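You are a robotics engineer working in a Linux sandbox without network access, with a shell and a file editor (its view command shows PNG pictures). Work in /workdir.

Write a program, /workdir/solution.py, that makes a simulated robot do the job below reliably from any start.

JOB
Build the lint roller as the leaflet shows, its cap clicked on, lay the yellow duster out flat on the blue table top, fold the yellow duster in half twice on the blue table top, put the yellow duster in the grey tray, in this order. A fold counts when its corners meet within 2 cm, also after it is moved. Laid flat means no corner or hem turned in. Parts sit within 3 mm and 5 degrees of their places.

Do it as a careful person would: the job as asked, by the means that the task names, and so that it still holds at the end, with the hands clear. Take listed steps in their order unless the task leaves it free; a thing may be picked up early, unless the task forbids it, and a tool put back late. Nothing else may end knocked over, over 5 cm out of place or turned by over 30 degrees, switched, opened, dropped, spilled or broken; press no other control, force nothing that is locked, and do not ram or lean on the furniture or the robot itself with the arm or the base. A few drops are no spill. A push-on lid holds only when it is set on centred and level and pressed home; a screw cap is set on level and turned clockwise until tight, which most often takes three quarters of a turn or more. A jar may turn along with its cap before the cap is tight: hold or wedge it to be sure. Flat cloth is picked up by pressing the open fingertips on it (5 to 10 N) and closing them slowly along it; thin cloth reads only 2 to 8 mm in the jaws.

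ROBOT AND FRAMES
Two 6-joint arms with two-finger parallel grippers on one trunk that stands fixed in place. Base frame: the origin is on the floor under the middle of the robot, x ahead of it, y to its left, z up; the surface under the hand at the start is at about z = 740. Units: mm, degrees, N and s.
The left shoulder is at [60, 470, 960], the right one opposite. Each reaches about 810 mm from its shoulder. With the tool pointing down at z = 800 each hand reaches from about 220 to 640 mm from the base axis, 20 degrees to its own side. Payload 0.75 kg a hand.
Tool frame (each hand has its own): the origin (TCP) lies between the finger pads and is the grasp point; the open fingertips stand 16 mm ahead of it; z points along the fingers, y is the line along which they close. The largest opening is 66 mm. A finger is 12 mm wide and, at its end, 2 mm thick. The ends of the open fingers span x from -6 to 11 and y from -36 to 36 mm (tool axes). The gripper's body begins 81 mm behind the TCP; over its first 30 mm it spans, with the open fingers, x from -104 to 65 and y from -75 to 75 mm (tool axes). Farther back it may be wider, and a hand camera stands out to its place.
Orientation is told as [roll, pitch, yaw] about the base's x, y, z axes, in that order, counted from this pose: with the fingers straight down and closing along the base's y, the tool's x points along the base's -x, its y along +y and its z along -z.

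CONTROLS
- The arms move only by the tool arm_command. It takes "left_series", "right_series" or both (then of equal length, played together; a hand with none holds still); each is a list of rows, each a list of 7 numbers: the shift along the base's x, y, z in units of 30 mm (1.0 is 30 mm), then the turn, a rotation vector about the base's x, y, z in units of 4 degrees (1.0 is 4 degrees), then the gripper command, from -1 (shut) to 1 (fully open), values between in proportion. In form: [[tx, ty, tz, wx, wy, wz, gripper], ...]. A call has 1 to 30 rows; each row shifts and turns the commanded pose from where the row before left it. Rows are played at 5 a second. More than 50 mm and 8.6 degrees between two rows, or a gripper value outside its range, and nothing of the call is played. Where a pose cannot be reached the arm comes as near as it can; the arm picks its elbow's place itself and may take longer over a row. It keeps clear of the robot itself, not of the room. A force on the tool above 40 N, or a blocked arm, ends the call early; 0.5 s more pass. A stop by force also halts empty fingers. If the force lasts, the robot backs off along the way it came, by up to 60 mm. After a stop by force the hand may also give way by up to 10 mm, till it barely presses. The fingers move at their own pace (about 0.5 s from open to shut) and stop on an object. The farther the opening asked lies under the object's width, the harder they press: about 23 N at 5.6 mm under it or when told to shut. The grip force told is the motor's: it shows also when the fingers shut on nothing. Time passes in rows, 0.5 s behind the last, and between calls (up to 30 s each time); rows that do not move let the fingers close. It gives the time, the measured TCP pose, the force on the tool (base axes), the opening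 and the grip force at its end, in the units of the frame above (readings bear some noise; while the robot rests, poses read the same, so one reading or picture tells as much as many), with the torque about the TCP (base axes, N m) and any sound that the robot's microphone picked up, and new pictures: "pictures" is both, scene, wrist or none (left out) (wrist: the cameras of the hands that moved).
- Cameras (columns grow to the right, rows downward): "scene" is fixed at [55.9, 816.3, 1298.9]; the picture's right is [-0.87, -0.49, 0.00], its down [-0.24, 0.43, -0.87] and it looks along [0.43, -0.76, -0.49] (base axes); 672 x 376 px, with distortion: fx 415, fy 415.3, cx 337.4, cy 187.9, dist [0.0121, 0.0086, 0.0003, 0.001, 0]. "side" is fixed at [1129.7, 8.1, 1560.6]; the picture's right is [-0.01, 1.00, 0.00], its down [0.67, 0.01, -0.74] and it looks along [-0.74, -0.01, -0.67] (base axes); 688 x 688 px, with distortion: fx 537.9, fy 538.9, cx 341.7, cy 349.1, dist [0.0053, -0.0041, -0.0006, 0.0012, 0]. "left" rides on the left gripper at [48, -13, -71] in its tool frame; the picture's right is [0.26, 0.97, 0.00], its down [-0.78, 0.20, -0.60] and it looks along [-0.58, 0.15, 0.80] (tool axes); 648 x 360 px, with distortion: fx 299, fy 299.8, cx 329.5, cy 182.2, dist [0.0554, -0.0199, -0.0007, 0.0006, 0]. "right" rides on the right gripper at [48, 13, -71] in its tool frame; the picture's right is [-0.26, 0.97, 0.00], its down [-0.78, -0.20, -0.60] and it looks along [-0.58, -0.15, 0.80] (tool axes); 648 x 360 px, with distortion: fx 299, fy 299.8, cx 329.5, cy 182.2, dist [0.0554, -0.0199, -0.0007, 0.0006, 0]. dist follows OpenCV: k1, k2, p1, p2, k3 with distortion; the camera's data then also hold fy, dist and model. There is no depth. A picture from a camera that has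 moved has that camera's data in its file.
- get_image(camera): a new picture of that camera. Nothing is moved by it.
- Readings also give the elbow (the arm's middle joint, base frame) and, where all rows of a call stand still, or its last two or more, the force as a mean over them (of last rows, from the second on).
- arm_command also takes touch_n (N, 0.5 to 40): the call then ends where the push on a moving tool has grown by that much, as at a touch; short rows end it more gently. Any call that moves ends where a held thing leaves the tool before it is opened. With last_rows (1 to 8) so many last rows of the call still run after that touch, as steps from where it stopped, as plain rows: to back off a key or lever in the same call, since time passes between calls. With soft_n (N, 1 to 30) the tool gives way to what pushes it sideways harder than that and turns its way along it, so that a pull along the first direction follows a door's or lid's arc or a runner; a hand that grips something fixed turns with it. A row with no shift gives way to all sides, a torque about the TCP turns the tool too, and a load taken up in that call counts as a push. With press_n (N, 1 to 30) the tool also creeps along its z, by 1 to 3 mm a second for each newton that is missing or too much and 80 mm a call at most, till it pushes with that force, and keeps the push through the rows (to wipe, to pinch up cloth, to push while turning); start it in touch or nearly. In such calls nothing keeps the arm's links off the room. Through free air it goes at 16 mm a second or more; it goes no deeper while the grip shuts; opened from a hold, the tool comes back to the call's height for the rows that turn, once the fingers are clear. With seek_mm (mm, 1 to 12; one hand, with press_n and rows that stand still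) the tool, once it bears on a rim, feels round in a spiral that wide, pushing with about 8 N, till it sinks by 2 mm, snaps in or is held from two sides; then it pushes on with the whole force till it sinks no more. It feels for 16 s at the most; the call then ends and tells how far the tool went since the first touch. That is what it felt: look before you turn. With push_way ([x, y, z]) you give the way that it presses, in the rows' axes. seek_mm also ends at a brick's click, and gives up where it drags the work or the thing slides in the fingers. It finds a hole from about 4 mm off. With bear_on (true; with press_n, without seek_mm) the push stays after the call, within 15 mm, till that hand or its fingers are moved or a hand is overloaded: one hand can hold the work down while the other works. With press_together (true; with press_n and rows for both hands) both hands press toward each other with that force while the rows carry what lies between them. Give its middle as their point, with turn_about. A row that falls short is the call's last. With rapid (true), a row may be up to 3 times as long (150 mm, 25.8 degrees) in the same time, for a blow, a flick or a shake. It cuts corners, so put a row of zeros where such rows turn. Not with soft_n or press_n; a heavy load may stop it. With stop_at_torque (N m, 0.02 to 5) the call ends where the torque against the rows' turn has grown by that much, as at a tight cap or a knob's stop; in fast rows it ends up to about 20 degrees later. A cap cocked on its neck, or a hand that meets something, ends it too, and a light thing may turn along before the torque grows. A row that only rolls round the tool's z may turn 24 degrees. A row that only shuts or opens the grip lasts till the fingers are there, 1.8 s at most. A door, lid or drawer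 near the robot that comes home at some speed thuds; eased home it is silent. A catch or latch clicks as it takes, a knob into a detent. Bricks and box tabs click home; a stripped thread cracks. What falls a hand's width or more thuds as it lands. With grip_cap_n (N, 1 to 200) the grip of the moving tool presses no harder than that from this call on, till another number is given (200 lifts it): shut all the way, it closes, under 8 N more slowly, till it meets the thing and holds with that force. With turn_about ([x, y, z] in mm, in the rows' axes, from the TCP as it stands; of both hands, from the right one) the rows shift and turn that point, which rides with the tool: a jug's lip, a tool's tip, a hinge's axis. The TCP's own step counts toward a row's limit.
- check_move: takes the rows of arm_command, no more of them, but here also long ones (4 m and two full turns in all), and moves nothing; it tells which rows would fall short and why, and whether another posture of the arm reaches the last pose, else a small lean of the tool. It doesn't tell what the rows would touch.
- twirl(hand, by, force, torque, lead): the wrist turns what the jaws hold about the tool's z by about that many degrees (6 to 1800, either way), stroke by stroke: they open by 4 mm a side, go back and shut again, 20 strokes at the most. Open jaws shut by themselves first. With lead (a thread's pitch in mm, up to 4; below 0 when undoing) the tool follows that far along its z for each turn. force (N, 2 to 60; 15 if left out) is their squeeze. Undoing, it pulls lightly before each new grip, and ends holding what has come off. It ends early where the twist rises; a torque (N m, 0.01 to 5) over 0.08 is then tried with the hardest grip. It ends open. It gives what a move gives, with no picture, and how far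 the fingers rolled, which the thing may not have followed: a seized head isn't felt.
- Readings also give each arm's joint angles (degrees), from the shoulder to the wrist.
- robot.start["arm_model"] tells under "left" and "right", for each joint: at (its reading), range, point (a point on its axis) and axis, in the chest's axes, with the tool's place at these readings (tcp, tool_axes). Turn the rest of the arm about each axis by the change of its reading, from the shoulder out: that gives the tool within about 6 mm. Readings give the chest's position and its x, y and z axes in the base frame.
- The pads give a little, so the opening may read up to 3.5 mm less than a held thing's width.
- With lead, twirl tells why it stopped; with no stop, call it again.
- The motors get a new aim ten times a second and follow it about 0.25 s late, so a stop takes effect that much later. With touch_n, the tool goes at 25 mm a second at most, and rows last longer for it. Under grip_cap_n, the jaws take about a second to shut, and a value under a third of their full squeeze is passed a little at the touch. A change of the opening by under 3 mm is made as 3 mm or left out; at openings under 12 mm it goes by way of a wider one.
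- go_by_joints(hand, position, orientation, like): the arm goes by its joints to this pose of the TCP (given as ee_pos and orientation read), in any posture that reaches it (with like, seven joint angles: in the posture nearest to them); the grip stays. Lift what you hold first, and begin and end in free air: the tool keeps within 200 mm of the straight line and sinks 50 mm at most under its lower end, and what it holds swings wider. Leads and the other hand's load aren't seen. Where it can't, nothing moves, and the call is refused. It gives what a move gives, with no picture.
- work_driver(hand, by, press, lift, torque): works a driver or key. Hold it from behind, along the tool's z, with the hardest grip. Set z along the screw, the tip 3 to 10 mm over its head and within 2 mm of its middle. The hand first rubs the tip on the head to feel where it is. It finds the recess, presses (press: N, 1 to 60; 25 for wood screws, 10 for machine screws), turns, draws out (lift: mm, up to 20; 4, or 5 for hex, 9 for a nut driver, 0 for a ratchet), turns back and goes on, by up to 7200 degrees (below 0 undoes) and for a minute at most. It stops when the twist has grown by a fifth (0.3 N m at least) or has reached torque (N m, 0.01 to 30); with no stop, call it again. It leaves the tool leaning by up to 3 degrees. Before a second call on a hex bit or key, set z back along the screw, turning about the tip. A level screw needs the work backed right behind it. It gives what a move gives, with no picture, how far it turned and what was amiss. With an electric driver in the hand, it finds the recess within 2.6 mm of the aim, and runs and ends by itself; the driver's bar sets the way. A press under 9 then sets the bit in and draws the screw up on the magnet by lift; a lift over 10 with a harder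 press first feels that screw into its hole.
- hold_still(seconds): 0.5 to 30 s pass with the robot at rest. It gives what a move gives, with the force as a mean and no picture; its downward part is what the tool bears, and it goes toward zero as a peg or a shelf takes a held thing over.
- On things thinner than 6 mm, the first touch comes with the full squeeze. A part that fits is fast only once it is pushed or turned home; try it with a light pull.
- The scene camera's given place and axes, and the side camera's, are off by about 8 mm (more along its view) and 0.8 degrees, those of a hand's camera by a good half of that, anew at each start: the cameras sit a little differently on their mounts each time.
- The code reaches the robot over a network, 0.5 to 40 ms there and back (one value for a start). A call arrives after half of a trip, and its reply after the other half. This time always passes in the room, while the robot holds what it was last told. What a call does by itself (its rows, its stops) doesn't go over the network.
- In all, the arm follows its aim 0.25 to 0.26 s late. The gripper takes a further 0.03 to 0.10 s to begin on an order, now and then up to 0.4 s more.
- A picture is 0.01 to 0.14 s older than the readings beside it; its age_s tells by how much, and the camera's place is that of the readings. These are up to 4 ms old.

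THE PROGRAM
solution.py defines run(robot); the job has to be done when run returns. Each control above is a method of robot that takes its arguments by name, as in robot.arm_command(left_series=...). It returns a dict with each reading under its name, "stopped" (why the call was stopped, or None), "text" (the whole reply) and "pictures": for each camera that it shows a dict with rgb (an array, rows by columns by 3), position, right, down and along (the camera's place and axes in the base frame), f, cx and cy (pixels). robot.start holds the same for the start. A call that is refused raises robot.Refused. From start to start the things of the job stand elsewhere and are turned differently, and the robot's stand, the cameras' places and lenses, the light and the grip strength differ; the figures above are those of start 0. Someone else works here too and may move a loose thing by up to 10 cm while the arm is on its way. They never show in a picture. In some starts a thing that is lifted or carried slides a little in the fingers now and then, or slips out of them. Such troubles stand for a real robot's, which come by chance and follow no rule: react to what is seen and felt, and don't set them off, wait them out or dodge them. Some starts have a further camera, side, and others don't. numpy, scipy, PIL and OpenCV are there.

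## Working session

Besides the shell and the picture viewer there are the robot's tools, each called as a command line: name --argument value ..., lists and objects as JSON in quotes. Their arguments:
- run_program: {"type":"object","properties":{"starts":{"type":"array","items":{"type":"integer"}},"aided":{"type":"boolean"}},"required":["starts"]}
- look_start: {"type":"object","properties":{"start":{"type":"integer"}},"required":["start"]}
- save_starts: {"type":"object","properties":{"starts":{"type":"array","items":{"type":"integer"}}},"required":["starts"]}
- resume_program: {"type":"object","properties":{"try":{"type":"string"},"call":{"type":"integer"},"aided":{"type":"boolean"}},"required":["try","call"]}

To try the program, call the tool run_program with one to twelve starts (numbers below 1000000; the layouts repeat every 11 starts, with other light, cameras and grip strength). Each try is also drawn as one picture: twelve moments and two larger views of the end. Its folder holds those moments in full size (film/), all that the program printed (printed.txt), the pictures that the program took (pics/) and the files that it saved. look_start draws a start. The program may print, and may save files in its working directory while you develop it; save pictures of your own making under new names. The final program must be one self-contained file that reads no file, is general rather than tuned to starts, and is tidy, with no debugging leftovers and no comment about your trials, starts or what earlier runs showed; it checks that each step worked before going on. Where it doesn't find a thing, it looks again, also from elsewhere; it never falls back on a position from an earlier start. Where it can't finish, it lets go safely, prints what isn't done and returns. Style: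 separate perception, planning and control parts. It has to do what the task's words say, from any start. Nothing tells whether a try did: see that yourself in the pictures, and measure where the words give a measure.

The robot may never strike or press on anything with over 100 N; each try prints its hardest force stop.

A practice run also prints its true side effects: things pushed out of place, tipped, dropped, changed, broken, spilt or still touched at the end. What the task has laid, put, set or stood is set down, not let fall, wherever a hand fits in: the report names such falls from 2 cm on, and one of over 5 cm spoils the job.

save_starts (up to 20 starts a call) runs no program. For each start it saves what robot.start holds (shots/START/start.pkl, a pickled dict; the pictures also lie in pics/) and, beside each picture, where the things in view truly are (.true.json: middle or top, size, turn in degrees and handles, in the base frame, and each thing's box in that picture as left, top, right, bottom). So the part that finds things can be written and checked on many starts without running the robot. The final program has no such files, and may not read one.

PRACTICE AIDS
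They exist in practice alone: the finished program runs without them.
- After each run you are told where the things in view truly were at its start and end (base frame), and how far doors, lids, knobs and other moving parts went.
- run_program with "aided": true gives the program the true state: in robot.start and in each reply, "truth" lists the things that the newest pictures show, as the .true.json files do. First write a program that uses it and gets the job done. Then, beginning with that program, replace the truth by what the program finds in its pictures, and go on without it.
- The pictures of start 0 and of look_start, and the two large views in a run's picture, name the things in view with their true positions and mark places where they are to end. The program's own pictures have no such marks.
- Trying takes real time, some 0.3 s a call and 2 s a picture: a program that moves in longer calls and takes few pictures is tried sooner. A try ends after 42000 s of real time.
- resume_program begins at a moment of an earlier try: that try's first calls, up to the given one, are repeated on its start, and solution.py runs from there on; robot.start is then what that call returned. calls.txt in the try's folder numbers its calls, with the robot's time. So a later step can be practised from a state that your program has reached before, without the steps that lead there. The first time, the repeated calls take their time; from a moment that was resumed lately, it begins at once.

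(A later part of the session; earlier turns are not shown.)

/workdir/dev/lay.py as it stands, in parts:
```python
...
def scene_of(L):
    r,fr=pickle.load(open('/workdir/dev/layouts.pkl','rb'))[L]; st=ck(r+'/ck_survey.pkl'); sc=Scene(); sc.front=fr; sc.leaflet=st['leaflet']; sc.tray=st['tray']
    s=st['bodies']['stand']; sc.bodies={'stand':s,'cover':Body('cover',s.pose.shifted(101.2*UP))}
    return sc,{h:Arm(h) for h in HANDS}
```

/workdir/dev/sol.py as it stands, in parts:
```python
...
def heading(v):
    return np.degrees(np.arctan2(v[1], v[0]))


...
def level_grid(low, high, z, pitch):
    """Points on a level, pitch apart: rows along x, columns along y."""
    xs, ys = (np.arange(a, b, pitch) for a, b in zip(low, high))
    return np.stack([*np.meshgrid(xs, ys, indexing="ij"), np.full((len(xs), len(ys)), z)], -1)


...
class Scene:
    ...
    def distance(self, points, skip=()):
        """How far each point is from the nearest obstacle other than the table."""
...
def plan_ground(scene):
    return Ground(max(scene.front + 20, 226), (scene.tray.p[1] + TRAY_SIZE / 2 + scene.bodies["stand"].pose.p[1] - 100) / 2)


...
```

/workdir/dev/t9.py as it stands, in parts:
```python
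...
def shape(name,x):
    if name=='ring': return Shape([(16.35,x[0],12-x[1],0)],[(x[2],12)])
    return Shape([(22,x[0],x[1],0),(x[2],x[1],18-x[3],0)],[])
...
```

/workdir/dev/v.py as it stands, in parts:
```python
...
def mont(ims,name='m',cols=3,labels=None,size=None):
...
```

```bash
cd /workdir; cat src/c_scene.py src/h_roller.py; sed -n 114,132p src/b_vision.py | head -0; sed -n 100,125p src/b_vision.py
```

```text
# ======================================================================================
# Perception: the things on the table
# ======================================================================================

PARTS_AREA = (180, -250), (700, 560)
LEAFLET_SIZE = (195, 420, 265)
LEAFLET_LEAN = 36
TRAY_SIZE, TRAY_RIM, TRAY_FLOOR = 250, 770.0, 744.0


def find_parts(views, name, low, high, spread=(4, 4, 3, 1.5, 1.5, 1)):
    """The (view, fit) pairs that agree on where a standing thing is."""
    sightings = [(view, fit) for view in views for fit in find_standing(view, name, low, high, spread)
                 if fit.quality > 0.45]
    group = agreeing(sightings, 4.5 * spread[0])
    return group if any(fit.quality > 0.6 for _, fit in group) else []


def others_than(bodies, *names):
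    return [body for name, body in bodies.items() if name not in names]


def sight(bodies, view, name):
    """A standing part as the view shows it at or near its known place, or None."""
    known = bodies[name]
    near = find_standing(view, name, known.pose.p[:2] - 60, known.pose.p[:2] + 60, (3, 3, 2, 1, 1, 1))
    guesses = [Body(name, known.pose.shifted([x, y, 0])) for x, y in product((0, -5, 5), repeat=2)]
    fits = [fit_body(view, body, (2, 2, 2, 0.7, 0.7, 1), 8, others_than(bodies, name))
            for body in guesses + [fit.body for fit in near if fit.quality > 0.4]]
    best = max(fits, key=lambda fit: fit.quality * (len(fit.match.points) >= 25))
    note('sight',name,round(best.quality,2),len(best.match.points),best.body.pose.p-known.pose.p) #D
    if best.quality < 0.55 or len(best.match.points) < 25:
        return None
    return Body(name, Pose(best.body.pose.p, np.eye(3)))


def still_there(bodies, view, name):
    fit = fit_body(view, bodies[name], (2, 2, 1.5, 0.5, 0.5, 1), 4, others_than(bodies, name))
    return fit.quality > 0.6 and len(fit.match.points) >= 25


def fit_held(view, body, spread, others=(), search=True):
    """Fit a part in the fingers, which close along its y axis; it may have slid or turned between them."""
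    def fit(x=0, z=0, turn=0, wider=0.0):
        return fit_body(view, body, spread + wider * np.array([1, 0, 1, 0, 2, 0]), 6 if search else 4, others,
                        flats=True, pivot=HOLDS[body.name].height, start=[x, 0, z, 0, turn, 0], swell=0.3)

    near = fit()
    if near.quality > 0.66 or not search:
        return near
    far = max((fit(*start, wider=6.0) for start in product((-6, 0, 6), (-12, -6, 0, 6), (-12, 0, 12))),
              key=lambda fit: fit.quality * (len(fit.match.points) > 0.7 * len(near.match.points)))
    return far if far.quality > max(near.quality + 0.12, 0.6) else near


def contrast_map(views, colour, grid):
    """From 1 where the views show the colour at the grid's points to -1 where they show the table."""
    total, count = np.zeros(grid.shape[:2], np.float32), 0.5
    for view in views:
        pixels = view.project(grid)
        total += view.sample((view.colours[colour] - view.colours["table"]) * view.free, pixels)
        count = count + view.sample(view.free.astype(np.float32), pixels)
    return total / count


def find_patch(views, colour, low, high, z, inside, around, turns):
    """The pose at which a rectangle shows a colour and the rest of a larger one shows the table.

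    The rectangles are (lowest x, highest x, half the width in y) in the pose's own frame.
    """
    pitch = 4.0
    grid = level_grid(low, high, z, pitch)
    contrast = contrast_map(views, colour, grid)
    offsets = np.moveaxis(np.mgrid[-62:63, -62:63], 0, -1) * pitch
    best = 0.45, None
    for turn in turns:
        x, y = offsets @ toward(turn), np.abs(offsets @ toward(turn + 90))
        core, whole = ((x > a) & (x < b) & (y < c) for a, b, c in (inside, around))
        kernel = core / core.sum() - (whole & ~core) / (whole & ~core).sum()
        score = cv2.filter2D(contrast, -1, kernel.astype(np.float32), borderType=cv2.BORDER_CONSTANT)
        if score.max() > best[0]:
            best = score.max(), Pose(grid.reshape(-1, 3)[score.argmax()], rot([0, 0, turn]))
    return best[1]


def find_leaflet(views):
    """The middle of the foot of the leaflet's face, with x pointing away from the robot."""
    half = LEAFLET_SIZE[1] / 2
    return find_patch(views, "white", (380, -250), (850, 750), TABLE_Z,
                      (0, 30, half), (-30, 30, half + 20), range(-30, 31, 2))


def find_tray(views):
    """The middle of the tray at the height of its rim."""
    half = TRAY_SIZE / 2
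    return find_patch(views, "grey", (150, -750), (750, -50), TRAY_RIM,
                      (-half, half, half), (-half - 25, half + 25, half + 25), range(-44, 45, 2))


def find_table_front(views):
    """The x at which the table begins."""
    grid = level_grid((140, -300), (420, 300), TABLE_Z, 2.0)
    table, seen = np.zeros((2, len(grid)))
    for view in views:
        pixels = view.project(grid)
        table += view.sample(view.colours["table"] * view.free, pixels).sum(1)
        seen += view.sample(view.free.astype(np.float32), pixels).sum(1)
    return grid[np.cumsum(table / np.maximum(seen, 1) - 0.25).argmin(), 0, 0]


# ======================================================================================
# The job: the lint roller
# ======================================================================================

BUILDER, WATCHER = "left", "right"


class Lost(Exception):
    """What a hand held has left its fingers."""


def find_again(rig, names):
    """Look round until each of the loose parts is seen at its known place or found elsewhere."""
    bodies, views, missing = rig.scene.bodies, [], set(names)
    for pose in PART_VIEWS[BUILDER][4:] + PART_VIEWS[BUILDER][:4] + SECOND_VIEWS:
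        views += tour(rig, BUILDER, [pose])
        missing -= {name for name in missing if name in bodies and still_there(bodies, views[-1], name)}
        for name in sorted(missing) if len(views) >= 3 else ():
            pairs = find_parts(views, name, *PARTS_AREA)
            if len(pairs) >= 2:
                old=bodies.get(name) #D
                bodies[name] = Body(name, upright(np.median([face_centre(fit.body) for _, fit in pairs], 0)))
                missing.remove(name)
                note('found',name,bodies[name].pose.p,len(pairs),old and old.pose.p) #D
        if not missing:
            return
    raise Failure("can't find the " + " and the ".join(sorted(missing)) + " standing on the table")


def reach_for(rig, name):
    """Bring the open fingers before a part, as seen from there. Returns the pose that holds it."""
    scene = rig.scene
    for _ in range(5):
        rating, grasp = plan_grasp(scene, rig.arms[BUILDER], scene.bodies[name])
        note('grasp',name,round(rating),round(heading(grasp.R[:,2])),rig.arms[BUILDER].joints(grasp)) #D
        if rating < -3:
            raise Failure(f"there is no room to take the {name}")
        rig.travel(BUILDER, backed_off(grasp), opening=OPEN)
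        body = sight(scene.bodies, rig.look(BUILDER), name)
        if body is None:
            find_again(rig, [name])
            continue
        moved = body.pose.p - scene.bodies[name].pose.p
        scene.bodies[name] = body
        if norm(moved) < 7:
            return grasp.shifted(moved)
    raise Failure(f"the {name} doesn't stay in view")


def pick(rig, name):
    """Take a part off the table. Returns whether it is in the fingers."""
    hold = HOLDS[name]
    grasp = reach_for(rig, name)
    for left in (45, 25, 12, 5, 0):
        rig.move(BUILDER, backed_off(grasp, left), pace=15, rest=0)
    rig.settle(BUILDER, grasp, 1.5, 4)
    rig.grip(BUILDER, (min(hold.width + 12, OPEN), hold.width - 8), rest=5, grip_cap_n=hold.squeeze)
    rig.grip(BUILDER, SHUT)
    note('width',rig.width(BUILDER),rig.reply['left_finger_force'],rig.pose(BUILDER).p-grasp.p) #D
    if abs(rig.width(BUILDER) - hold.width) > 5:
        let_go(rig)
        return False
    tool = rig.pose(BUILDER)
    in_hand = tool.inverse() @ Pose(rig.scene.bodies.pop(name).pose.p, rot([0, 0, heading(tool.R[:, 1]) - 90]))
    rig.held[BUILDER] = Body(name, in_hand.shifted([0, -in_hand.to_world(hold.height * UP)[1], 0]))
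    rig.shift(BUILDER, 25 * UP, pace=8, rest=0)
    return True


def let_go(rig):
    rig.grip(BUILDER, (rig.width(BUILDER), min(rig.width(BUILDER) + 18, OPEN)), rest=3, grip_cap_n=200)
    rig.held[BUILDER] = None
    rig.move(BUILDER, backed_off(rig.pose(BUILDER)), pace=15, opening=OPEN)


def check_stand(scene, view, trust, carried=()):
    """Bring the handle's pose up to date; it has a little play in its holder."""
    handle = Body("handle", scene.bodies["stand"].pose)
    spread = trust * np.array([1, 1, 0.6, 0.15, 0.15, 1])
    fit = fit_body(view, handle, spread, 6, [*others_than(scene.bodies, "stand"), *carried], pivot=150)
    note('stand',round(fit.quality,2),len(fit.match.points),LAST[:5]) #D
    if fit.quality > 0.6 and len(fit.match.points) >= 40:
        shift = fit.body.pose.to_world(200 * UP) - handle.pose.to_world(200 * UP)
        for name, body in scene.bodies.items():
            if norm((body.pose.p - handle.pose.p)[:2]) < 10:
                scene.bodies[name] = Body(name, body.pose.shifted(shift))


class Fitting:
    """Lowers the held part along the stand's axis onto its seat, while the other hand's camera watches."""

    # Where to aim, along and across the fingers, when the part doesn't go in at once.
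    AIMS = [(0, 0), (0, 0), (0, 1.5), (0, -1.5), (1.5, 0), (-1.5, 0), (0, 3), (0, -3), (0, 0)]

    def __init__(self, rig):
        self.rig, self.scene = rig, rig.scene
        self.name = rig.held[BUILDER].name
        self.seat, self.hold = SEATS[self.name], HOLDS[self.name]
        _, self.azimuth = plan_placing(self.scene, rig.arms[BUILDER], rig.held[BUILDER])
        self.level = rot([0, 0, self.azimuth])
        self.aim = np.zeros(3)
        self.lag = 0.0
        self.trace=[]; note('placing',round(_),round(self.azimuth)) #D

    def part(self):
        if abs(self.rig.width(BUILDER) - self.hold.width) > 6:
            raise Lost
        return Body(self.name, self.rig.pose(BUILDER) @ self.rig.held[BUILDER].pose)

    def foot(self):
        """Where the part's foot is on the stand: along the fingers, across them and up."""
        return (self.part().pose.p - self.scene.bodies["stand"].pose.p) @ self.level

    def goal(self, height, tilt=0.0):
        place = on_stand(self.scene, height).shifted(self.level @ self.aim)
        return carrying(self.rig.held[BUILDER], Pose(place.p, rot(tilt * self.level[:, 1])), self.azimuth)

    def note_part(self, pose):
        self.rig.held[BUILDER] = Body(self.name, self.rig.pose(BUILDER).inverse() @ pose)

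    def look_along(self, trust):
        """See the part and the stand by the hand's own camera, which tells best what lies across the fingers."""
        view = self.rig.look(BUILDER)
        fit = fit_held(view, self.part(), (0.4, 1.5, 0.6, 2, 1, 1), others_than(self.scene.bodies))
        note('along',round(fit.quality,2),self.part().pose.step_to(fit.body.pose),self.rig.width(BUILDER)) #D
        if fit.quality > 0.5:
            self.note_part(fit.body.pose)
        if trust:
            check_stand(self.scene, view, trust, [self.part()])

    def look_across(self, held=True):
        """See by the other hand's camera how the part stands to its guide. Returns the part's foot, or None."""
        view, bodies = self.rig.look(WATCHER), self.scene.bodies
        view.mask_fingers(self.rig.pose(BUILDER), self.rig.width(BUILDER))
        part = self.part() if held else bodies[self.name]
        others = {name: body for name, body in bodies.items() if name != "stand"} | {self.name: part}
        handle = Body("handle", bodies["stand"].pose)
        for guide, spread, reach in ((handle, 4, 12), (handle, 1.5, 4), (others.get(self.seat.guide), 1, 4)):
            if guide is not None:
                top = height_of(guide.name)
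                fit = fit_body(view, guide, spread * np.array([1, 1, 0.6, 0.2, 0.2, 1]), reach,
                               others_than(others, guide.name), pivot=top - 30)
                note('  guide',guide.name,round(fit.quality,2),len(fit.match.points),LAST[:5]) #D
                if fit.quality > 0.55:
                    view.camera = view.camera.shifted(guide.pose.to_world(top * UP) - fit.body.pose.to_world(top * UP))
        fit = fit_held(view, part, (2, 0.3, 2, 0.3, 2, 1), others_than(others, self.name), height_of(self.name) > 50)
        note('across',round(fit.quality,2),len(fit.match.points),part.pose.step_to(fit.body.pose)) #D
        if fit.quality < 0.7 or len(fit.match.points) < 20:
            return None
        if held:
            self.note_part(fit.body.pose)
        return (fit.body.pose.p - handle.pose.p) @ self.level

    def step(self, down, gain):
        """Go down a little, and take back a share of the error to the side."""
        before = self.foot()
        x, y, _ = before - self.aim
        self.rig.shift(BUILDER, self.level @ [-gain * x, -gain * y, -down], pace=6, rest=0)
        self.lag = max(0.0, self.lag + down - 1.1 * (before - self.foot())[2])
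        self.trace.append(self.foot()) #D

    def descend(self, height, stride, patience):
        """Go down to a height. Returns False where the command gets ahead of the part by patience."""
        while self.foot()[2] > height:
            if self.lag > patience:
                return False
            self.step(np.clip(self.foot()[2] - height - 4, 2, stride), 0.3)
        return True

    def ease(self, rise=0.0):
        self.rig.shift(BUILDER, max(self.lag + rise, 0) * UP, pace=8, rest=0)
        self.lag = 0.0

    def arrive(self):
        """Come to the stand by way of a place from which it shows beside the part."""
        aside = 0 if self.name in ("ring", "cap") else 70
        lookouts = [self.goal(self.seat.clear + HOVER).shifted(self.level @ [-100, y, 0]) for y in (aside, -aside)]
        self.rig.travel(BUILDER, max(lookouts, key=lambda pose: min(self.rig.arms[BUILDER].leeway(pose), 0)))
        self.look_along(1.5)
        self.rig.move(BUILDER, self.goal(self.seat.clear + HOVER + 8), pace=20)
        self.rig.travel(WATCHER, plan_watching(self.scene, self.rig.arms[WATCHER], self.azimuth))

    def sink_to(self, height):
        """Come down to a height in free air, and close in on the aim."""
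        for _ in range(14):
            gap = self.foot()[2] - height
            if gap < 1 and norm((self.foot() - self.aim)[:2]) < 0.6:
                break
            self.step(np.clip(0.5 * gap, 0, 5), 0.7)
        self.lag = 0.0

    def line_up(self):
        """Look at the part above the stand from both sides, then bring it just over its guide."""
        for height in (HOVER + 8, HOVER):
            self.rig.move(BUILDER, self.goal(self.seat.clear + height), pace=8, rest=0)
        self.look_along(0.8)
        self.look_across()
        for height in (HOVER - 5, HOVER - 10):
            self.rig.move(BUILDER, self.goal(self.seat.clear + height, self.seat.tilt), pace=8, rest=0)
        self.sink_to(self.seat.entry + 10)
        self.look_across()
        self.sink_to(self.seat.entry + (1.2 if self.seat.tilt else 3))

    def hook(self):
        """Draw a tilted sleeve's low rim against its guide, and set the sleeve upright about that rim."""
        self.aim[0] -= 5.5
        self.sink_to(self.seat.entry + 1.2)
        for share in (0.75, 0.5, 0.25, 0):
            self.rig.move(BUILDER, self.goal(self.seat.entry - 3 + 4 * share, share * self.seat.tilt), rest=0)
            self.trace.append(self.foot()) #D

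    def enter(self):
        """Bring the part onto its guide."""
        for along, across in self.AIMS:
            self.aim = np.array([along + (3.5 if self.seat.tilt else 0), across, 0.0])
            self.line_up()
            note('lined',*self.trace); self.trace=[] #D
            if self.seat.tilt:
                self.hook()
            ok=self.descend(self.seat.entry - (6 if self.seat.guide == "handle" else 12), 2, 9); note('ENTER',self.name,ok,*self.trace); self.trace=[] #D
            if self.descend(self.seat.entry - (6 if self.seat.guide == "handle" else 12), 2, 9):
                self.aim = np.zeros(3)
                self.look_along(0)
                self.look_across()
                if self.foot()[2] < self.seat.entry - 3 and norm(self.foot()[:2]) < 5:
                    return
            self.ease(4)
            self.rig.shift(BUILDER, (self.seat.clear + HOVER - self.foot()[2]) * UP, pace=8)
        raise Failure(f"the {self.name} doesn't go onto the handle")

    def click(self):
        """Press the cap down until it is heard to click."""
        self.rig.heard.clear()
        while self.lag < 55 and self.rig.force(BUILDER)[2] < 33:
            self.step(3, 0.7)
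            if any(word in sound for sound in self.rig.heard for word in ("snap", "click")):
                return True
        return False

    def push_home(self):
        """Bring the part from its guide's top to its seat."""
        for _ in range(6):
            done = self.click() if self.name == "cap" else self.descend(self.seat.home - 4, 12, 7) or True
            note('pushed',done,round(self.lag),*self.trace[::2],self.foot()); self.trace=[] #D
            self.ease(-4)
            self.look_along(0)
            self.look_across()
            if done and self.foot()[2] < self.seat.home + 2.5:
                return
            self.rig.move(BUILDER, self.goal(self.foot()[2] + 4), pace=4)
        raise Failure(f"the {self.name} doesn't go home")

    def run(self):
        self.arrive()
        self.enter()
        self.push_home()
        let_go(self.rig)
        seated = self.scene.bodies["stand"].pose.p + self.seat.home * UP
        self.scene.bodies[self.name] = Body(self.name, Pose(seated, self.level))
        check_stand(self.scene, self.rig.look(BUILDER), 1.5)
        foot = self.look_across(held=False)
        note('SEATED',self.name,foot,self.seat.home) #D


def build_roller(rig):
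    for index, name in enumerate(PARTS):
        for attempt in range(4):
            if index or attempt:
                find_again(rig, PARTS[index:])
            if pick(rig, name):
                break
        try:
            Fitting(rig).run()
        finally:
            rig.travel(WATCHER, PARKED[WATCHER])
        checkpoint(rig,name); print({n:(t['centre'],t['tilt']) for n,t in SPY[0].truth.items() if n in ('stand',name)}) #D
                light, cool = light - 4.85, cool - 0.4
            plain = soft(np.abs(red - green), 0.3, 0.2) * soft(np.abs(blue - green), 0.4, 0.25)
            self._colours = {
                "table": soft(cool, -0.28, -0.16) * soft(blue - green, 0.0, 0.06) * soft(light, -0.95, -0.7),
                "dark": soft(light, -0.24, -0.48),
                "grey": plain * soft(cool, -0.08, -0.2) * soft(light, -0.5, -0.25),
                "white": plain * soft(cool, -0.15, -0.28) * soft(light, -0.05, 0.2),
                "teal": soft(green - red, 0.35, 0.55) * soft(blue - green, 0.2, 0.08),
                "orange": soft(red - green, 0.22, 0.34) * soft(green - blue, 0.2, 0.35) * soft(light, -1.1, -0.7),
                "yellow": soft(red + green - 2 * blue, 0.35, 0.85) * soft(light, -2.0, -1.6),
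                "lit": soft(light, -0.75, -0.55),
            }
        return self._colours

    def edges(self, pixels, normals, reach, plain):
        """The best edge along each normal: its pixel, and its strength from 0 to 1.

        Where plain is set, the surface behind the normal is even, so the first edge from there counts most.
        """
        steps = np.arange(-reach - 1, reach + 1.01, 0.5)
        line = pixels[:, None] + steps[None, :, None] * normals[:, None]
        along = (normals[:, ::-1] * [-1, 1])[:, None]
        profile = sum(self.sample(self.smooth, line + k * along) for k in (-1, 0, 1)) / 3
        slope = norm(profile[:, 2:] - profile[:, :-2])
        before, here, after = slope[:, :-2], slope[:, 1:-1], slope[:, 2:]
        merit = np.sqrt(here) * (here >= before) * (here >= after) * np.exp(-0.78 * (steps[2:-2] / reach) ** 2)
```

```bash
cd /workdir; cat build.py mk.sh lay.sh; cat dev/hooks.py 2>/dev/null | head -120; cat dev/cl.py; cat dev/v.py; cat dev/seq.py; ls dev runs | head -120; nproc; free -g
```

```text
import glob,sys
src=''.join(open(f).read() for f in sorted(glob.glob('/workdir/src/[a-z]_*.py')))
open('/workdir/dev/sol.py','w').write(src)
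if len(sys.argv)>1:
    if sys.argv[1]=='final': src=''.join(l for l in src.splitlines(True) if not l.rstrip().endswith('#D'))
    extra='' if sys.argv[1]=='final' else open('/workdir/dev/hooks.py').read()+(open(sys.argv[1]).read() if sys.argv[1]!='dev' else '')
    open('/workdir/solution.py','w').write(src+extra)
#!/bin/sh
cd /workdir && cat dev/cl.py "$1" > dev/_x.py && python3 build.py dev/_x.py && python3 -c "import ast;ast.parse(open('/workdir/solution.py').read())" && echo built
#!/bin/sh
cd /workdir; (echo "VARIANT=$1"; cat ${2:-dev/x_lay.py}) > dev/_v.py; ./mk.sh dev/_v.py


# ---------------- development hooks (never in the final file) ----------------
import sys, pickle, time, traceback, os
np.set_printoptions(suppress=True, linewidth=200, precision=1)
NAMES={'lint roller handle':'stand','bearing ring':'ring','roller drum':'drum','fresh lint roll':'roll','roller end cap':'cap','roller cover':'cover','yellow duster':'duster','grey tray':'tray','leaflet':'leaflet'}
class Spy:
    def __init__(s, robot):
        s.r=robot; s.start=robot.start; s.Refused=robot.Refused; s.log=[]; s.truth={}; s.n=0; s.t0=time.time(); s.keep('start',{},robot.start)
    def keep(s,name,kw,r):
        d={k:v for k,v in r.items() if k!='text'}; d['call']=name; d['n']=s.n; d['kw']=kw
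        f=sys._getframe(2); tags=[]
        while f and f.f_code.co_name!='run': tags.append(f.f_code.co_name); f=f.f_back
        d['tag']='/'.join(tags[::-1])
        if RIG[0] is not None: d['arms']={h:(a.offsets.copy(),tuple(a.mount)) for h,a in RIG[0].arms.items()}
        s.log.append(d)
        for t in r.get('truth',[]):
            if t['name'] in NAMES: s.truth[NAMES[t['name']]]=t
        if r.get('stopped') or r.get('heard'): print(f'  [{s.n}] {d["tag"]} stop:',r.get('stopped'),'| sound:',r.get('heard'))
    def __getattr__(s,name):
        def call(**kw):
            r=getattr(s.r,name)(**kw); s.n+=1; s.keep(name,kw,r); return r
        return call
RIG=[None]; SPY=[None]
def note(*a): print(f'[{SPY[0].n}] t={RIG[0].reply["time_s"]:.0f} rt={time.time()-SPY[0].t0:.0f}',*a)
def plain(x):
    if isinstance(x,Body): return ('B',x.name,tuple(x.pose))
    if isinstance(x,Pose): return ('P',tuple(x))
    return x
def unplain(x):
    if isinstance(x,tuple) and isinstance(x[0],str): return Body(x[1],Pose(*x[2])) if x[0]=='B' else Pose(*x[1])
    return x
def checkpoint(rig,name):
    st=dict(n=SPY[0].n,arms={h:(a.offsets,tuple(a.mount)) for h,a in rig.arms.items()},openings=dict(rig.openings),held={h:plain(b) for h,b in rig.held.items()},
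            bodies={n:plain(b) for n,b in rig.scene.bodies.items()},leaflet=plain(rig.scene.leaflet),tray=plain(rig.scene.tray),front=rig.scene.front)
    pickle.dump(st,open(f'ck_{name}.pkl','wb')); note('checkpoint',name)
def restore(rig,path):
    st=pickle.load(open(path,'rb'))
    for h,(o,m) in st['arms'].items(): rig.arms[h].offsets=o; rig.arms[h].mount=Pose(*m)
    rig.openings=st['openings']; rig.held={h:unplain(b) for h,b in st['held'].items()}
    rig.scene.bodies={n:unplain(b) for n,b in st['bodies'].items()}; rig.scene.leaflet=unplain(st['leaflet']); rig.scene.tray=unplain(st['tray'])
    SPY[0].n=st['n']; rig.scene.front=st.get('front') or rig.scene.bodies['stand'].pose.p[0]-280
def run(robot):
    sys.stdout=open('out.txt','w',buffering=1)
    spy=SPY[0]=Spy(robot); rig=RIG[0]=Rig(spy)
    try: main(rig,spy)
    except Exception: traceback.print_exc(file=sys.stdout)
    pickle.dump(spy.log,open('log.pkl','wb'))


def duster(rig,cam='side',tag=''):
    rig.robot.get_image(camera='side' if 'side' in rig.robot.start['pictures'] else 'scene'); t=SPY[0].truth.get('duster')
    if t is None: note(tag); return np.zeros((4,3))
    note(tag,[[int(x) for x in c] for c in t['own_corners']],'open',t['lies_open'],'top',t['top_z'],{k:v for k,v in t.items() if k not in('name','centre','corners','top_z','own_corners','lies_open')} or '')
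    return np.array(t['own_corners'])
def START(): return int(os.getcwd().split('start')[-1])
def show(sil,tag,marks=(),corners=True):
    im=np.zeros((*sil.mask.shape,3),np.float32); w=np.zeros(sil.mask.shape,np.float32)
    for v in sil.views:
        px=v.project(sil.grid); ray=unit(sil.grid-v.camera.p); k=v.sample(v.free.astype(np.float32),px)*ray[...,2]**2
        better=k>w; im[better]=v.sample(v.smooth,px)[better]; w=np.maximum(w,k)
    s=2 if sil.pitch>=1 else 1
    im=cv2.resize((255*(im/255)**0.8).astype(np.uint8),None,fx=s,fy=s,interpolation=cv2.INTER_CUBIC); f=lambda p:tuple(int(round(u)) for u in ((np.asarray(p)[:2]-sil.low)/sil.pitch+.5)[::-1]*s)
    for p,k in zip(sil.rim[::3],sil.sure[::3]): im[f(p)[::-1][0]%im.shape[0],f(p)[::-1][1]%im.shape[1]]=(0,0,255) if k else (255,0,255)
    for p in marks: cv2.circle(im,f(p),3,(255,0,0),-1)
    if corners and 'duster' in SPY[0].truth:
        for p in SPY[0].truth['duster']['own_corners']: cv2.circle(im,f(p),5,(0,255,0),1)
    if sil.pitch>1.5 and sil.area>0:
        c=f(sil.centre()); im=cv2.getRectSubPix(im,(520,520),c)
    cv2.imwrite(f'sil_{SPY[0].n:03d}_{tag}.png',im[::-1,::-1,::-1])
def RUN(): return int(os.getcwd().split('/')[-1].split('_')[0])
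def own(rig):
    rig.robot.get_image(camera='side'); return np.array(SPY[0].truth['duster']['own_corners'])[:,:2]
import pickle,cv2,numpy as np,glob,sys
def logof(run): return pickle.load(open(glob.glob(f'/workdir/runs/{run}*/log.pkl')[0],'rb'))
def pics(log,cam=None):
    return [(i,c,p) for i,d in enumerate(log) for c,p in d.get('pictures',{}).items() if cam is None or c==cam or (isinstance(cam,tuple) and c in cam)]
def mont(ims,name='m',cols=3,labels=None,size=None):
    ims=[np.ascontiguousarray(i).copy() for i in ims]
    if size is None: size=(ims[0].shape[1],ims[0].shape[0])
    ims=[cv2.resize(i,size,interpolation=cv2.INTER_AREA if i.shape[1]>size[0] else cv2.INTER_CUBIC) for i in ims]
    ims=[np.dstack([i]*3) if i.ndim==2 else i for i in ims]
    if labels is not None:
        for i,l in zip(ims,labels): cv2.putText(i,str(l),(5,20),0,0.6,(255,0,0),2)
    while len(ims)%cols: ims.append(np.zeros_like(ims[0]))
    m=np.vstack([np.hstack(ims[i:i+cols]) for i in range(0,len(ims),cols)])
    cv2.imwrite(f'/workdir/view/{name}.png',m[...,::-1])
def view_of(d,h):
    import sol
    a=sol.Arm(h); a.offsets=d['arms'][h][0]; a.mount=sol.Pose(*d['arms'][h][1])
    return sol.View(a,d['pictures'][h],d)
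def draw(v,bodies,scale=3,crop=None,others=(),flats=False):
    import sol
    im=cv2.resize(v.rgb,None,fx=scale,fy=scale,interpolation=cv2.INTER_CUBIC)
    im=(255*(im/255.)**0.7).astype(np.uint8)
    for b,c in zip(bodies,[(255,0,0),(0,255,0),(0,0,255),(255,255,0),(255,0,255)]):
        p,_=sol.outline(v,b,others,flats)
        for u in v.project(b.pose.to_world(p)): cv2.circle(im,tuple(int(x) for x in (u+.5)*scale),1,c,-1)
    im=im[::-1,::-1]
    if crop: im=im[crop[1]*scale:crop[3]*scale,crop[0]*scale:crop[2]*scale]
    return im
def ck(path):
    import sol
    st=pickle.load(open('/workdir/runs/'+path,'rb'))
    f=lambda x:(sol.Body(x[1],sol.Pose(*x[2])) if x[0]=='B' else sol.Pose(*x[1])) if isinstance(x,tuple) else x
    st['held']={h:f(b) for h,b in st['held'].items()}; st['bodies']={h:f(b) for h,b in st['bodies'].items()}; st['leaflet']=f(st['leaflet']); st['tray']=f(st['tray'])
    return st
np.set_printoptions(suppress=True,linewidth=200,precision=1)
def scatter(x,y,c,xr,yr,size=(760,170),step=None):
    im=np.full((size[1],size[0],3),255,np.uint8)
    f=lambda a,b:(int((a-xr[0])/(xr[1]-xr[0])*size[0]),int((yr[1]-b)/(yr[1]-yr[0])*size[1]))
    if step:
        for g in np.arange(np.ceil(yr[0]/step)*step,yr[1],step): cv2.line(im,f(xr[0],g),f(xr[1],g),(215,215,215)); cv2.putText(im,f'{g:.1f}',f(xr[0],g),0,.35,(0,0,0))
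    for a,b,k in zip(x,y,c): cv2.circle(im,f(a,b),2,{'r':(255,0,0),'b':(0,0,255),'k':(0,0,0),'g':(0,160,0)}[k],-1)
    im[0]=0; im[:,0]=0
    return im
def film(runs,cams=('side',),after=32,cols=4,size=(380,320),crop=(130,250,510,570),sel=None):
    ims=[];lab=[]
    for r in runs:
        log=logof(r); P=[(log[i]['n'],c,p) for i,c,p in pics(log,cams) if log[i]['n']>after]
        if sel is not None: P=[P[k] for k in sel if -len(P)<=k<len(P)]
        for n,c,p in P:
            im=np.asarray(p['rgb'])
            if c=='side': im=im[crop[1]:crop[3],crop[0]:crop[2]]
            elif c!='scene': im=im[::-1,::-1]
            ims.append(cv2.resize(im,size,interpolation=cv2.INTER_AREA)); lab.append(f'{r.split("start")[-1]}:{n}{c[0]}')
        while len(runs)>1 and len(ims)%cols: ims.append(np.zeros_like(ims[0])); lab.append('')
    mont(ims,cols=cols,labels=lab)
def sils(run,cols=5,size=(300,300),sel=None):
    fs=sorted(glob.glob(f'/workdir/runs/{run}/sil_*.png'),key=lambda f:int(f.split('sil_')[1].split('_')[0]))
    if sel is not None: fs=[f for f in fs if sel(int(f.split('sil_')[1].split('_')[0]),f)]
    return [cv2.resize(cv2.imread(f)[...,::-1],size,interpolation=cv2.INTER_AREA) for f in fs],[run.split('start')[-1]+':'+f.split('sil_')[1][:-4] for f in fs]
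def side(run,ns=None,size=(300,300),after=33):
    log=logof(run); P=[(log[i]['n'],p) for i,c,p in pics(log,'side') if (log[i]['n'] in ns if ns else log[i]['n']>after)]
    return [cv2.resize(np.asarray(p['rgb'])[80:560,100:580],size,interpolation=cv2.INTER_AREA) for n,p in P],[f'{run.split("start")[-1]}:{n}' for n,p in P]
def cat(*parts,cols=5,name='m'): mont(sum((p[0] for p in parts),[]),name,cols,sum((p[1] for p in parts),[]))
def wrist(run,ns=None,size=(300,230),tag=None,crop=(150,40,490,300)):
    log=logof(run); P=[(log[i]['n'],c,p) for i,c,p in pics(log,('left','right')) if (log[i]['n'] in ns if ns else tag in log[i]['tag'])]
    return [cv2.resize(np.asarray(p['rgb'])[::-1,::-1][crop[1]:crop[3],crop[0]:crop[2]],size,interpolation=cv2.INTER_AREA) for n,c,p in P],[f'{run.split("start")[-1]}:{n}{c[0]}' for n,c,p in P]
import re
def sil_at(run,pat,size=(300,300),kind='over'):
    ns=[(int(re.match(r'\[(\d+)',l).group(1)),l) for l in open(f'/workdir/runs/{run}/out.txt') if re.search(pat,l) and l[0]=='[']
    fs={int(f.split('sil_')[1].split('_')[0]):f for f in glob.glob(f'/workdir/runs/{run}/sil_*.png')}
    ims=[];lab=[]
    for n,l in ns:
        k=max(x for x in fs if x<=n); ims.append(cv2.resize(cv2.imread(fs[k])[...,::-1],size,interpolation=cv2.INTER_AREA)); lab.append(f'{run.split("start")[-1]}:{n} '+' '.join(l.split()[-2:])[:9]*('hem' in pat))
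    return ims,lab
import sys,glob,re
for r in sorted(glob.glob(f'/workdir/runs/{sys.argv[1]}_*')):
    L=open(r+'/out.txt').read().split('\n'); out=[]; on=False; rt=0
    for l in L:
        if 'checkpoint cover' in l: on=True
        if not on and 'Failure' not in l and 'Error' not in l: continue
        m=re.match(r'\[(\d+)\] t=\d+ rt=(\d+) (.*)',l); b=m.group(3) if m else l
        if b.startswith('pinch'): w=b.split()[-1]; out.append(b[6].upper()+w)
        elif b.startswith('taut'): out.append('T'+b.split()[1])
        elif b.startswith('toward'): out.append('>')
        elif b.startswith('away'): out.append('<')
        elif b.startswith('hem'): out.append('h'+b.split()[-2]+b.split()[-1][0])
        elif b.startswith('FLAT'): out.append(f'[{m.group(1)}]FLAT'+re.search(r'open (\S+)',b).group(1))
        elif b.startswith('GAPS'): out.append(f'[{m.group(1)}]G'+re.sub(r'\s+',' ',b[5:]))
        elif b.startswith('LOST'): out.append(f'[{m.group(1)}]LOST')
        elif b.startswith('take_tip failed'): out.append(f'[{m.group(1)}]XTIP')
        elif b.startswith('SHORT'): out.append('s')
        elif re.match(r'\w*(Lost|Failure|Error|Refused)',b): out.append('!'+b[:50]+'!')
        if m: rt=m.group(2)
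    print(r.split('start')[-1],f'({rt}s)',' '.join(out),'\n')
dev:
__pycache__
_v.py
_x.py
cal1.py
cal2.pkl
cal2.py
cal3.py
cal4.py
cl.py
dry.py
fit0.py
hooks.py
hull.py
kin0.py
lay.py
layouts.pkl
lib0.py
seq.py
sol.py
t1.py
t10.py
t11.py
t12.py
t13.py
t14.py
t15.py
t16.py
t17.py
t18.py
t19.py
t2.py
t20.py
t21.py
t22.py
t23.py
t24.py
t25.py
t26.py
t3.py
t30.py
t31.py
t32.py
t33.py
t34.py
t4.py
t5.py
t6.py
t7.py
t8.py
t9.py
v.py
x_all.py
x_build.py
x_c1.py
x_c2.py
x_c3.py
x_carry.py
x_lay.py
x_p1.py
x_peck.py
x_pick.py
x_servo.py
x_step.py
x_survey.py

runs:
002_start0
003_start0
003_start4
003_start7
004_start0
005_start0
006_start4
007_start0
007_start1
007_start2
007_start3
008_start0
009_start0
010_start0
011_start0
012_start0
012_start2
012_start5
013_start0
014_start0
015_start0
016_start20
016_start21
016_start22
016_start23
016_start24
016_start25
016_start26
016_start27
016_start28
016_start29
016_start30
016_start31
017_start32
017_start33
017_start34
017_start35
017_start36
017_start37
017_start38
017_start39
018_start0
018_start3
018_start5
018_start8
019_start0
019_start3
019_start5
019_start8
020_start0
020_start3
020_start5
021_start5
2
               total        used        free      shared  buff/cache   available
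Mem:               3           0           3           0           0           3
Swap:              0           0           0
```

```bash
cd /workdir; python3 dev/seq.py 023; cat dev/dry.py dev/lay.py | head -90; grep -h -A12 '"yellow duster"' start0/pics/000_side.true.json 2>/dev/null | head -40; du -sh runs; df -h . | tail -1
```

```text
40 (0s)  

41 (3342s) R3.6 L2.9 T371 > R2.4 T284 < h282F R3.4 L2.4 T280 < h302F R2.2 L2.4 T308 < h348F R2.2 L2.2 T335 < h349T R0.0 R2.4 L2.4 T337 [682]FLAT0.98 L2.2 R2.2 [731]G[350.8 350.8 14.1 6.1 350.5 350.4] L3.6 R3.8 [779]G[11.4 15.1 31.3 6.1 40.7 42. ] 

42 (7034s) R2.1 L2.1 T374 > R2.3 T280 < h253F R2.8 L1.8 T238 < h288F R2.3 L7.4 T267 < h324F R2.2 L2.2 T317 < h334F R2.3 L2.6 T331 < h340F R3.7 L2.3 T327 < h352F R2.8 L2.3 T323 < h360F R2.3 L2.8 T335 < h352F R2.2 L2.2 T322 < h348F R2.8 L2.2 R2.2 L2.9 T370 > R2.2 T288 < h309F R2.2 L2.1 T296 < h336F R2.2 L2.3 T327 < h337F R2.2 L2.8 T332 < h355F R2.1 L2.4 T322 < h338F R2.2 L2.3 T321 < h351F R2.1 L2.8 T319 < h344F R2.2 L2.2 T328 < h338F R2.4 L2.8 T326 < h353F R2.3 L2.2 R8.6 L4.0 T260 > R2.2 T373 > R2.1 T250 < h284F R2.2 L2.4 T266 < h311F R2.3 L2.1 T311 < h350F R2.3 L2.3 T336 < h349T R2.3 L2.8 T341 [1827]FLAT0.9 h350F [1831]XTIP 

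43 (5221s) R2.4 L2.0 T341 > R2.6 T287 < h268F R2.4 L7.0 T327 < h334F R2.4 L4.8 T369 > R0.0 R2.6 T248 < h310F R6.3 L4.2 T263 < h309F R7.7 L4.2 T278 < h318F R6.0 L4.4 T296 < h324F R8.3 L8.2 T291 < h340F R6.6 L6.0 T299 < h322F R5.3 L7.5 R4.2 L3.1 T347 > R2.4 s T232 < h294F R3.2 L2.2 T275 < h316F [1090]XTIP [1102]XTIP 

44 (2111s) R1.6 L2.2 T365 > R2.4 T286 < h352T [451]XTIP R2.2 L2.4 T373 > R2.2 T292 < h344T [570]XTIP [582]XTIP 

45 (3411s) R1.9 L2.5 T361 > R2.2 T257 < h295F R2.5 L2.2 T289 < h255F R2.5 L3.1 T247 < h248F R2.5 L2.2 T224 < h286F R2.5 L6.2 T247 < h272F R2.5 L2.5 T323 < h324F R2.5 L3.1 [769]LOST [784]XTIP [796]XTIP 

46 (6866s) R2.9 s L1.4 T372 > R2.2 T235 < h284F R4.0 L2.2 T264 < h238F R2.5 L2.2 T213 s < h279F R2.9 L3.6 T316 s s [599]LOST R4.7 L2.2 T337 > R3.2 s T175 s s < h223F R2.9 L2.9 T309 < h350F R2.5 L2.2 T303 < h351F R2.2 L2.2 T329 < h314F R2.2 L2.2 T346 < h357F R3.6 L2.2 T331 < h357F R2.5 L2.5 T323 < h357F R2.2 L2.2 T326 < h307F R2.5 L2.2 T340 < h358F R2.5 L2.2 R2.9 s L2.2 T258 > R2.2 T297 < h291F R2.9 L3.6 T371 > R2.5 T281 < h305F R2.9 L2.2 T293 < h352F R2.2 L2.2 T320 < h359F R2.9 L3.6 T336 < h340T R2.2 L2.2 T329 [1553]FLAT0.98 L2.2 R2.2 [1601]G[ 3.6 358.3 343.4 356.3 341.6 23.2] L2.5 R4.0 [1648]G[ 4.6 3.5 44.2 3.6 48.1 46.3] 

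47 (2616s) R1.7 L3.0 T372 > R2.3 T303 < h334F R2.3 L2.6 T331 < h344T R3.0 L2.3 T337 [602]FLAT1.0 L2.6 R3.0 [651]G[357.8 357.5 7.1 2.2 354.3 354. ] 

48 (5806s) R3.5 L2.2 T372 > R2.8 s T257 < h287F R2.8 L2.9 T274 < h265F R2.5 L5.0 T239 < h262F R2.8 L4.1 T268 < h264F R2.8 L4.1 T252 < h343F R2.4 L2.4 T335 < h323F R2.4 L3.4 T308 < h348F R2.2 L2.2 T341 < h342F R2.8 L2.4 T307 < h352F R2.2 L2.4 R2.7 L0.0 L2.5 T314 > [991]XTIP R3.2 L3.1 T372 > R3.1 T253 < h245F R2.4 L2.7 T375 > R2.2 T278 < h267F R2.4 L7.8 T272 < h279F R3.4 L3.2 T279 < h360F R2.0 [1330]XTIP 

49 (3704s) R2.9 L2.7 T372 > R2.2 T291 < h243F R2.4 L2.2 T271 < h341F R2.4 L4.2 T326 < h303F R2.9 L2.6 T337 < h352F R2.2 L2.2 T328 < h353F R2.4 L2.2 T328 < h352F R2.4 L2.6 T339 < h359F R2.4 L2.2 T328 < h348F R2.2 L2.2 T314 < h354F [859]XTIP [871]XTIP [883]XTIP 

50 (5587s) R3.5 s L4.3 T371 > R2.3 T276 < h262F R2.3 L10.5 T247 < h274F R2.3 L3.1 T268 < h330F R2.3 L2.3 T309 < h343T R2.3 L2.3 T322 [699]FLAT0.93 h354T [703]XTIP R2.3 L2.3 T371 > R6.2 T284 < h311F R2.7 [837]XTIP R3.1 s L8.2 T327 > R2.3 T371 > R2.3 T340 < h304F R2.7 L3.5 T285 < h332F R2.7 L2.3 T297 < h347F R2.3 L2.3 T330 < h354F R2.3 L2.3 T332 < h342F R2.7 L2.3 T333 < h350F R2.3 L2.3 T335 < h355F R2.3 L2.3 T332 < h348F R2.7 L2.3 

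51 (4694s) R3.6 L2.9 T373 > R2.4 T276 < h348F R2.4 L2.4 T338 < h345F R2.6 L2.4 T319 < h352F [559]XTIP R2.7 L2.4 T373 > R2.4 T268 < h356F R2.4 L2.4 T340 < h350F R2.7 L2.4 T334 < h306F R2.4 L2.4 T341 < h357F R3.1 L2.9 T342 < h342F R2.4 L2.4 T337 < h355F R2.9 L2.7 T339 < h338F R2.4 L2.4 T342 < h355T R2.7 L2.4 T330 [1082]FLAT0.98 L2.4 R2.4 [1131]G[344. 357.7 59.1 43.4 344.7 351.3] 

from lay import *
import sol
class Dry:
    def __init__(s,L):
        s.scene,s.arms=scene_of(L); s.p={h:PARKED[h] for h in HANDS}; s.openings=dict.fromkeys(HANDS,0.); s.out=[]
    def pose(s,h): return s.p[h]
    def tips(s,h): return s.p[h].to_world(TIPS)
    def width(s,h): return 2
    def lead(s,stops,pace=25,**k):
        paths=plan_lead(s.arms,s.p,stops,pace); w={h:[(999,()),(999,()),(0,())] for h in paths}
        for i,ps in enumerate(zip(*paths.values())):
            s.p.update(zip(paths,ps)); s.scene.arms={h:s.arms[h].capsules(s.p[h]) for h in HANDS}
            for h in paths:
                p=s.p[h]; t=tuple(int(x) for x in s.tips(h)); w[h]=[min(w[h][0],(round(s.scene.room(s.arms[h],p,hand_points(s.arms[h],4))),t)),min(w[h][1],(round(s.arms[h].leeway(p)),t)),max(w[h][2],(round(lean_of(p)),t))]
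        bad={h:x for h,x in w.items() if x[0][0]<12 or x[1][0]<2}
        if bad: print('   ',s.tag,bad)
if __name__=='__main__':
  for L in (0,1,4,5,6,7,8):
    print('L',L); d=Dry(L); sp=Spreading(d)
    def at(turn,span):
        sp.turn=turn; d.p={h:within_reach(d.arms[h],*stop(sp.near+150,sp.middle+SIDES[h]*span/2,1130,-SIDES[h]*turn)) for h in HANDS}
    for span in (230,370):
        at(25,span); d.tag=f'tail{span}'; slack=np.clip(span-60,220,280); sp.both((350, 375, span), (320, 290, span), (195, 135, span), (90, 60, slack), (20, 18, slack))
    for turn,span in ((25,300),(90,330),(90,230)):
        at(turn,span); d.tag=f'free{turn},{span}'; sp.both((20, 380, span), (15, 320, span), (70, 275, span), (235, 165, span), (215, 100, 250), (200, 22, 250))
    span=326; at(90,span); d.tag='flat'; sp.both((365, 345, span), (385, 305, span), (335, 262, span), (215, 130, span), (120, 55, span), (56, 14, span),(32,0,span))
from v import *; import sol,time
from sol import *
def scene_of(L):
    r,fr=pickle.load(open('/workdir/dev/layouts.pkl','rb'))[L]; st=ck(r+'/ck_survey.pkl'); sc=Scene(); sc.front=fr; sc.leaflet=st['leaflet']; sc.tray=st['tray']
    s=st['bodies']['stand']; sc.bodies={'stand':s,'cover':Body('cover',s.pose.shifted(101.2*UP))}
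    return sc,{h:Arm(h) for h in HANDS}
6.3G	runs
/dev/vda        252G  7.8G   74G  10% /
```

View /workdir/start0/pics/000_side.png

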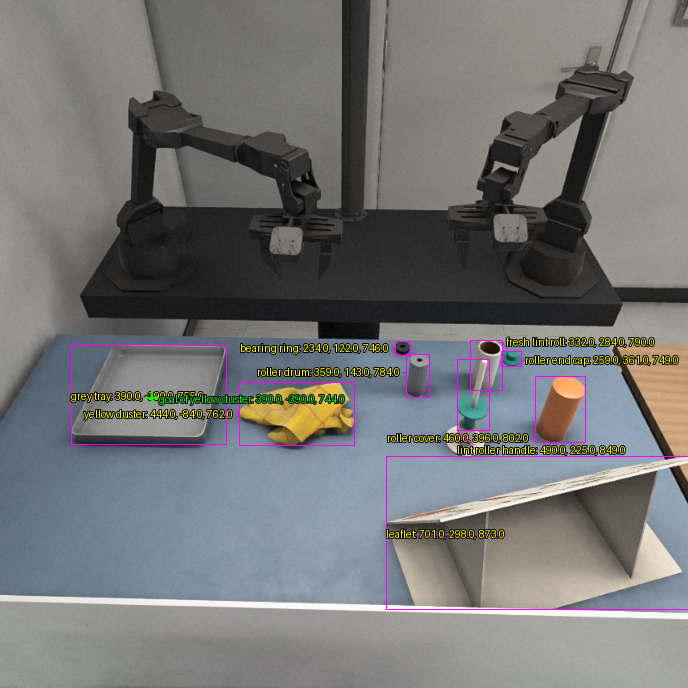

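```bash
cd /workdir; python3 build.py; cat > dev/t40.py <<'E'
from lay import *
ims=[]
for L in range(11):
    sc,arms=scene_of(L); g=plan_ground(sc)
    grid=level_grid((100,-600),(800,400),742,2.5); d=sc.distance(grid.reshape(-1,3)).reshape(grid.shape[:2])
    im=np.full((*d.shape,3),255,np.uint8); im[d<=0.5]=(120,120,120); im[grid[...,0]<sc.front]=(60,60,60)
    sc.arms={}
    f=lambda p:(int((p[1]+600)/2.5),int((p[0]-100)/2.5))
    cv2.rectangle(im,f((g.near+4,g.middle-175)),f((g.near+354,g.middle+175)),(220,160,0),1)
    for h,c in (('left',(255,0,0)),('right',(0,0,255))):
        cv2.circle(im,f(arms[h].shoulder),int(582/2.5),c,1); cv2.circle(im,f(arms[h].shoulder),int(715/2.5),c,1)
    ims.append(im[::-1,::-1]); print(L,'front',sc.front,'ground',np.array(g),'leaf',sc.leaflet.p[:2],round(heading(sc.leaflet.R[:,0])),'tray',sc.tray.p[:2],round(heading(sc.tray.R[:,0])))
mont(ims,cols=4,labels=range(11))
E
cd dev; python3 t40.py
```

```text
0 front 194.0 ground [226.  -67.9] leaf [608. 278.] 16 tray [ 386. -386.] 0
1 front 240.0 ground [260.  -18.1] leaf [656. 310.] 10 tray [ 434. -338.] 0
2 front 244.0 ground [264.  -71.7] leaf [648. 358.] -2 tray [ 438. -390.] 0
3 front 190.0 ground [226.  -74.3] leaf [672. 302.] -2 tray [ 382. -394.] 0
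4 front 198.0 ground [226.  -18.9] leaf [628. 310.] -16 tray [ 390. -338.] 0
5 front 174.0 ground [226.  -21.5] leaf [548. 378.] -8 tray [ 342. -342.] 0
6 front 178.0 ground [226. -70.] leaf [568. 302.] 16 tray [ 350. -390.] 0
7 front 196.0 ground [ 226.  -171.6] leaf [596. 122.] 0 tray [ 390. -490.] 0
8 front 194.0 ground [ 226.  -118.4] leaf [684. 170.] 2 tray [ 386. -438.] 0
9 front 198.0 ground [ 226.  -123.9] leaf [620. 178.] 0 tray [ 382. -442.] 0
10 front 200.0 ground [226.  -62.2] leaf [604. 346.] -10 tray [ 398. -382.] 0
```

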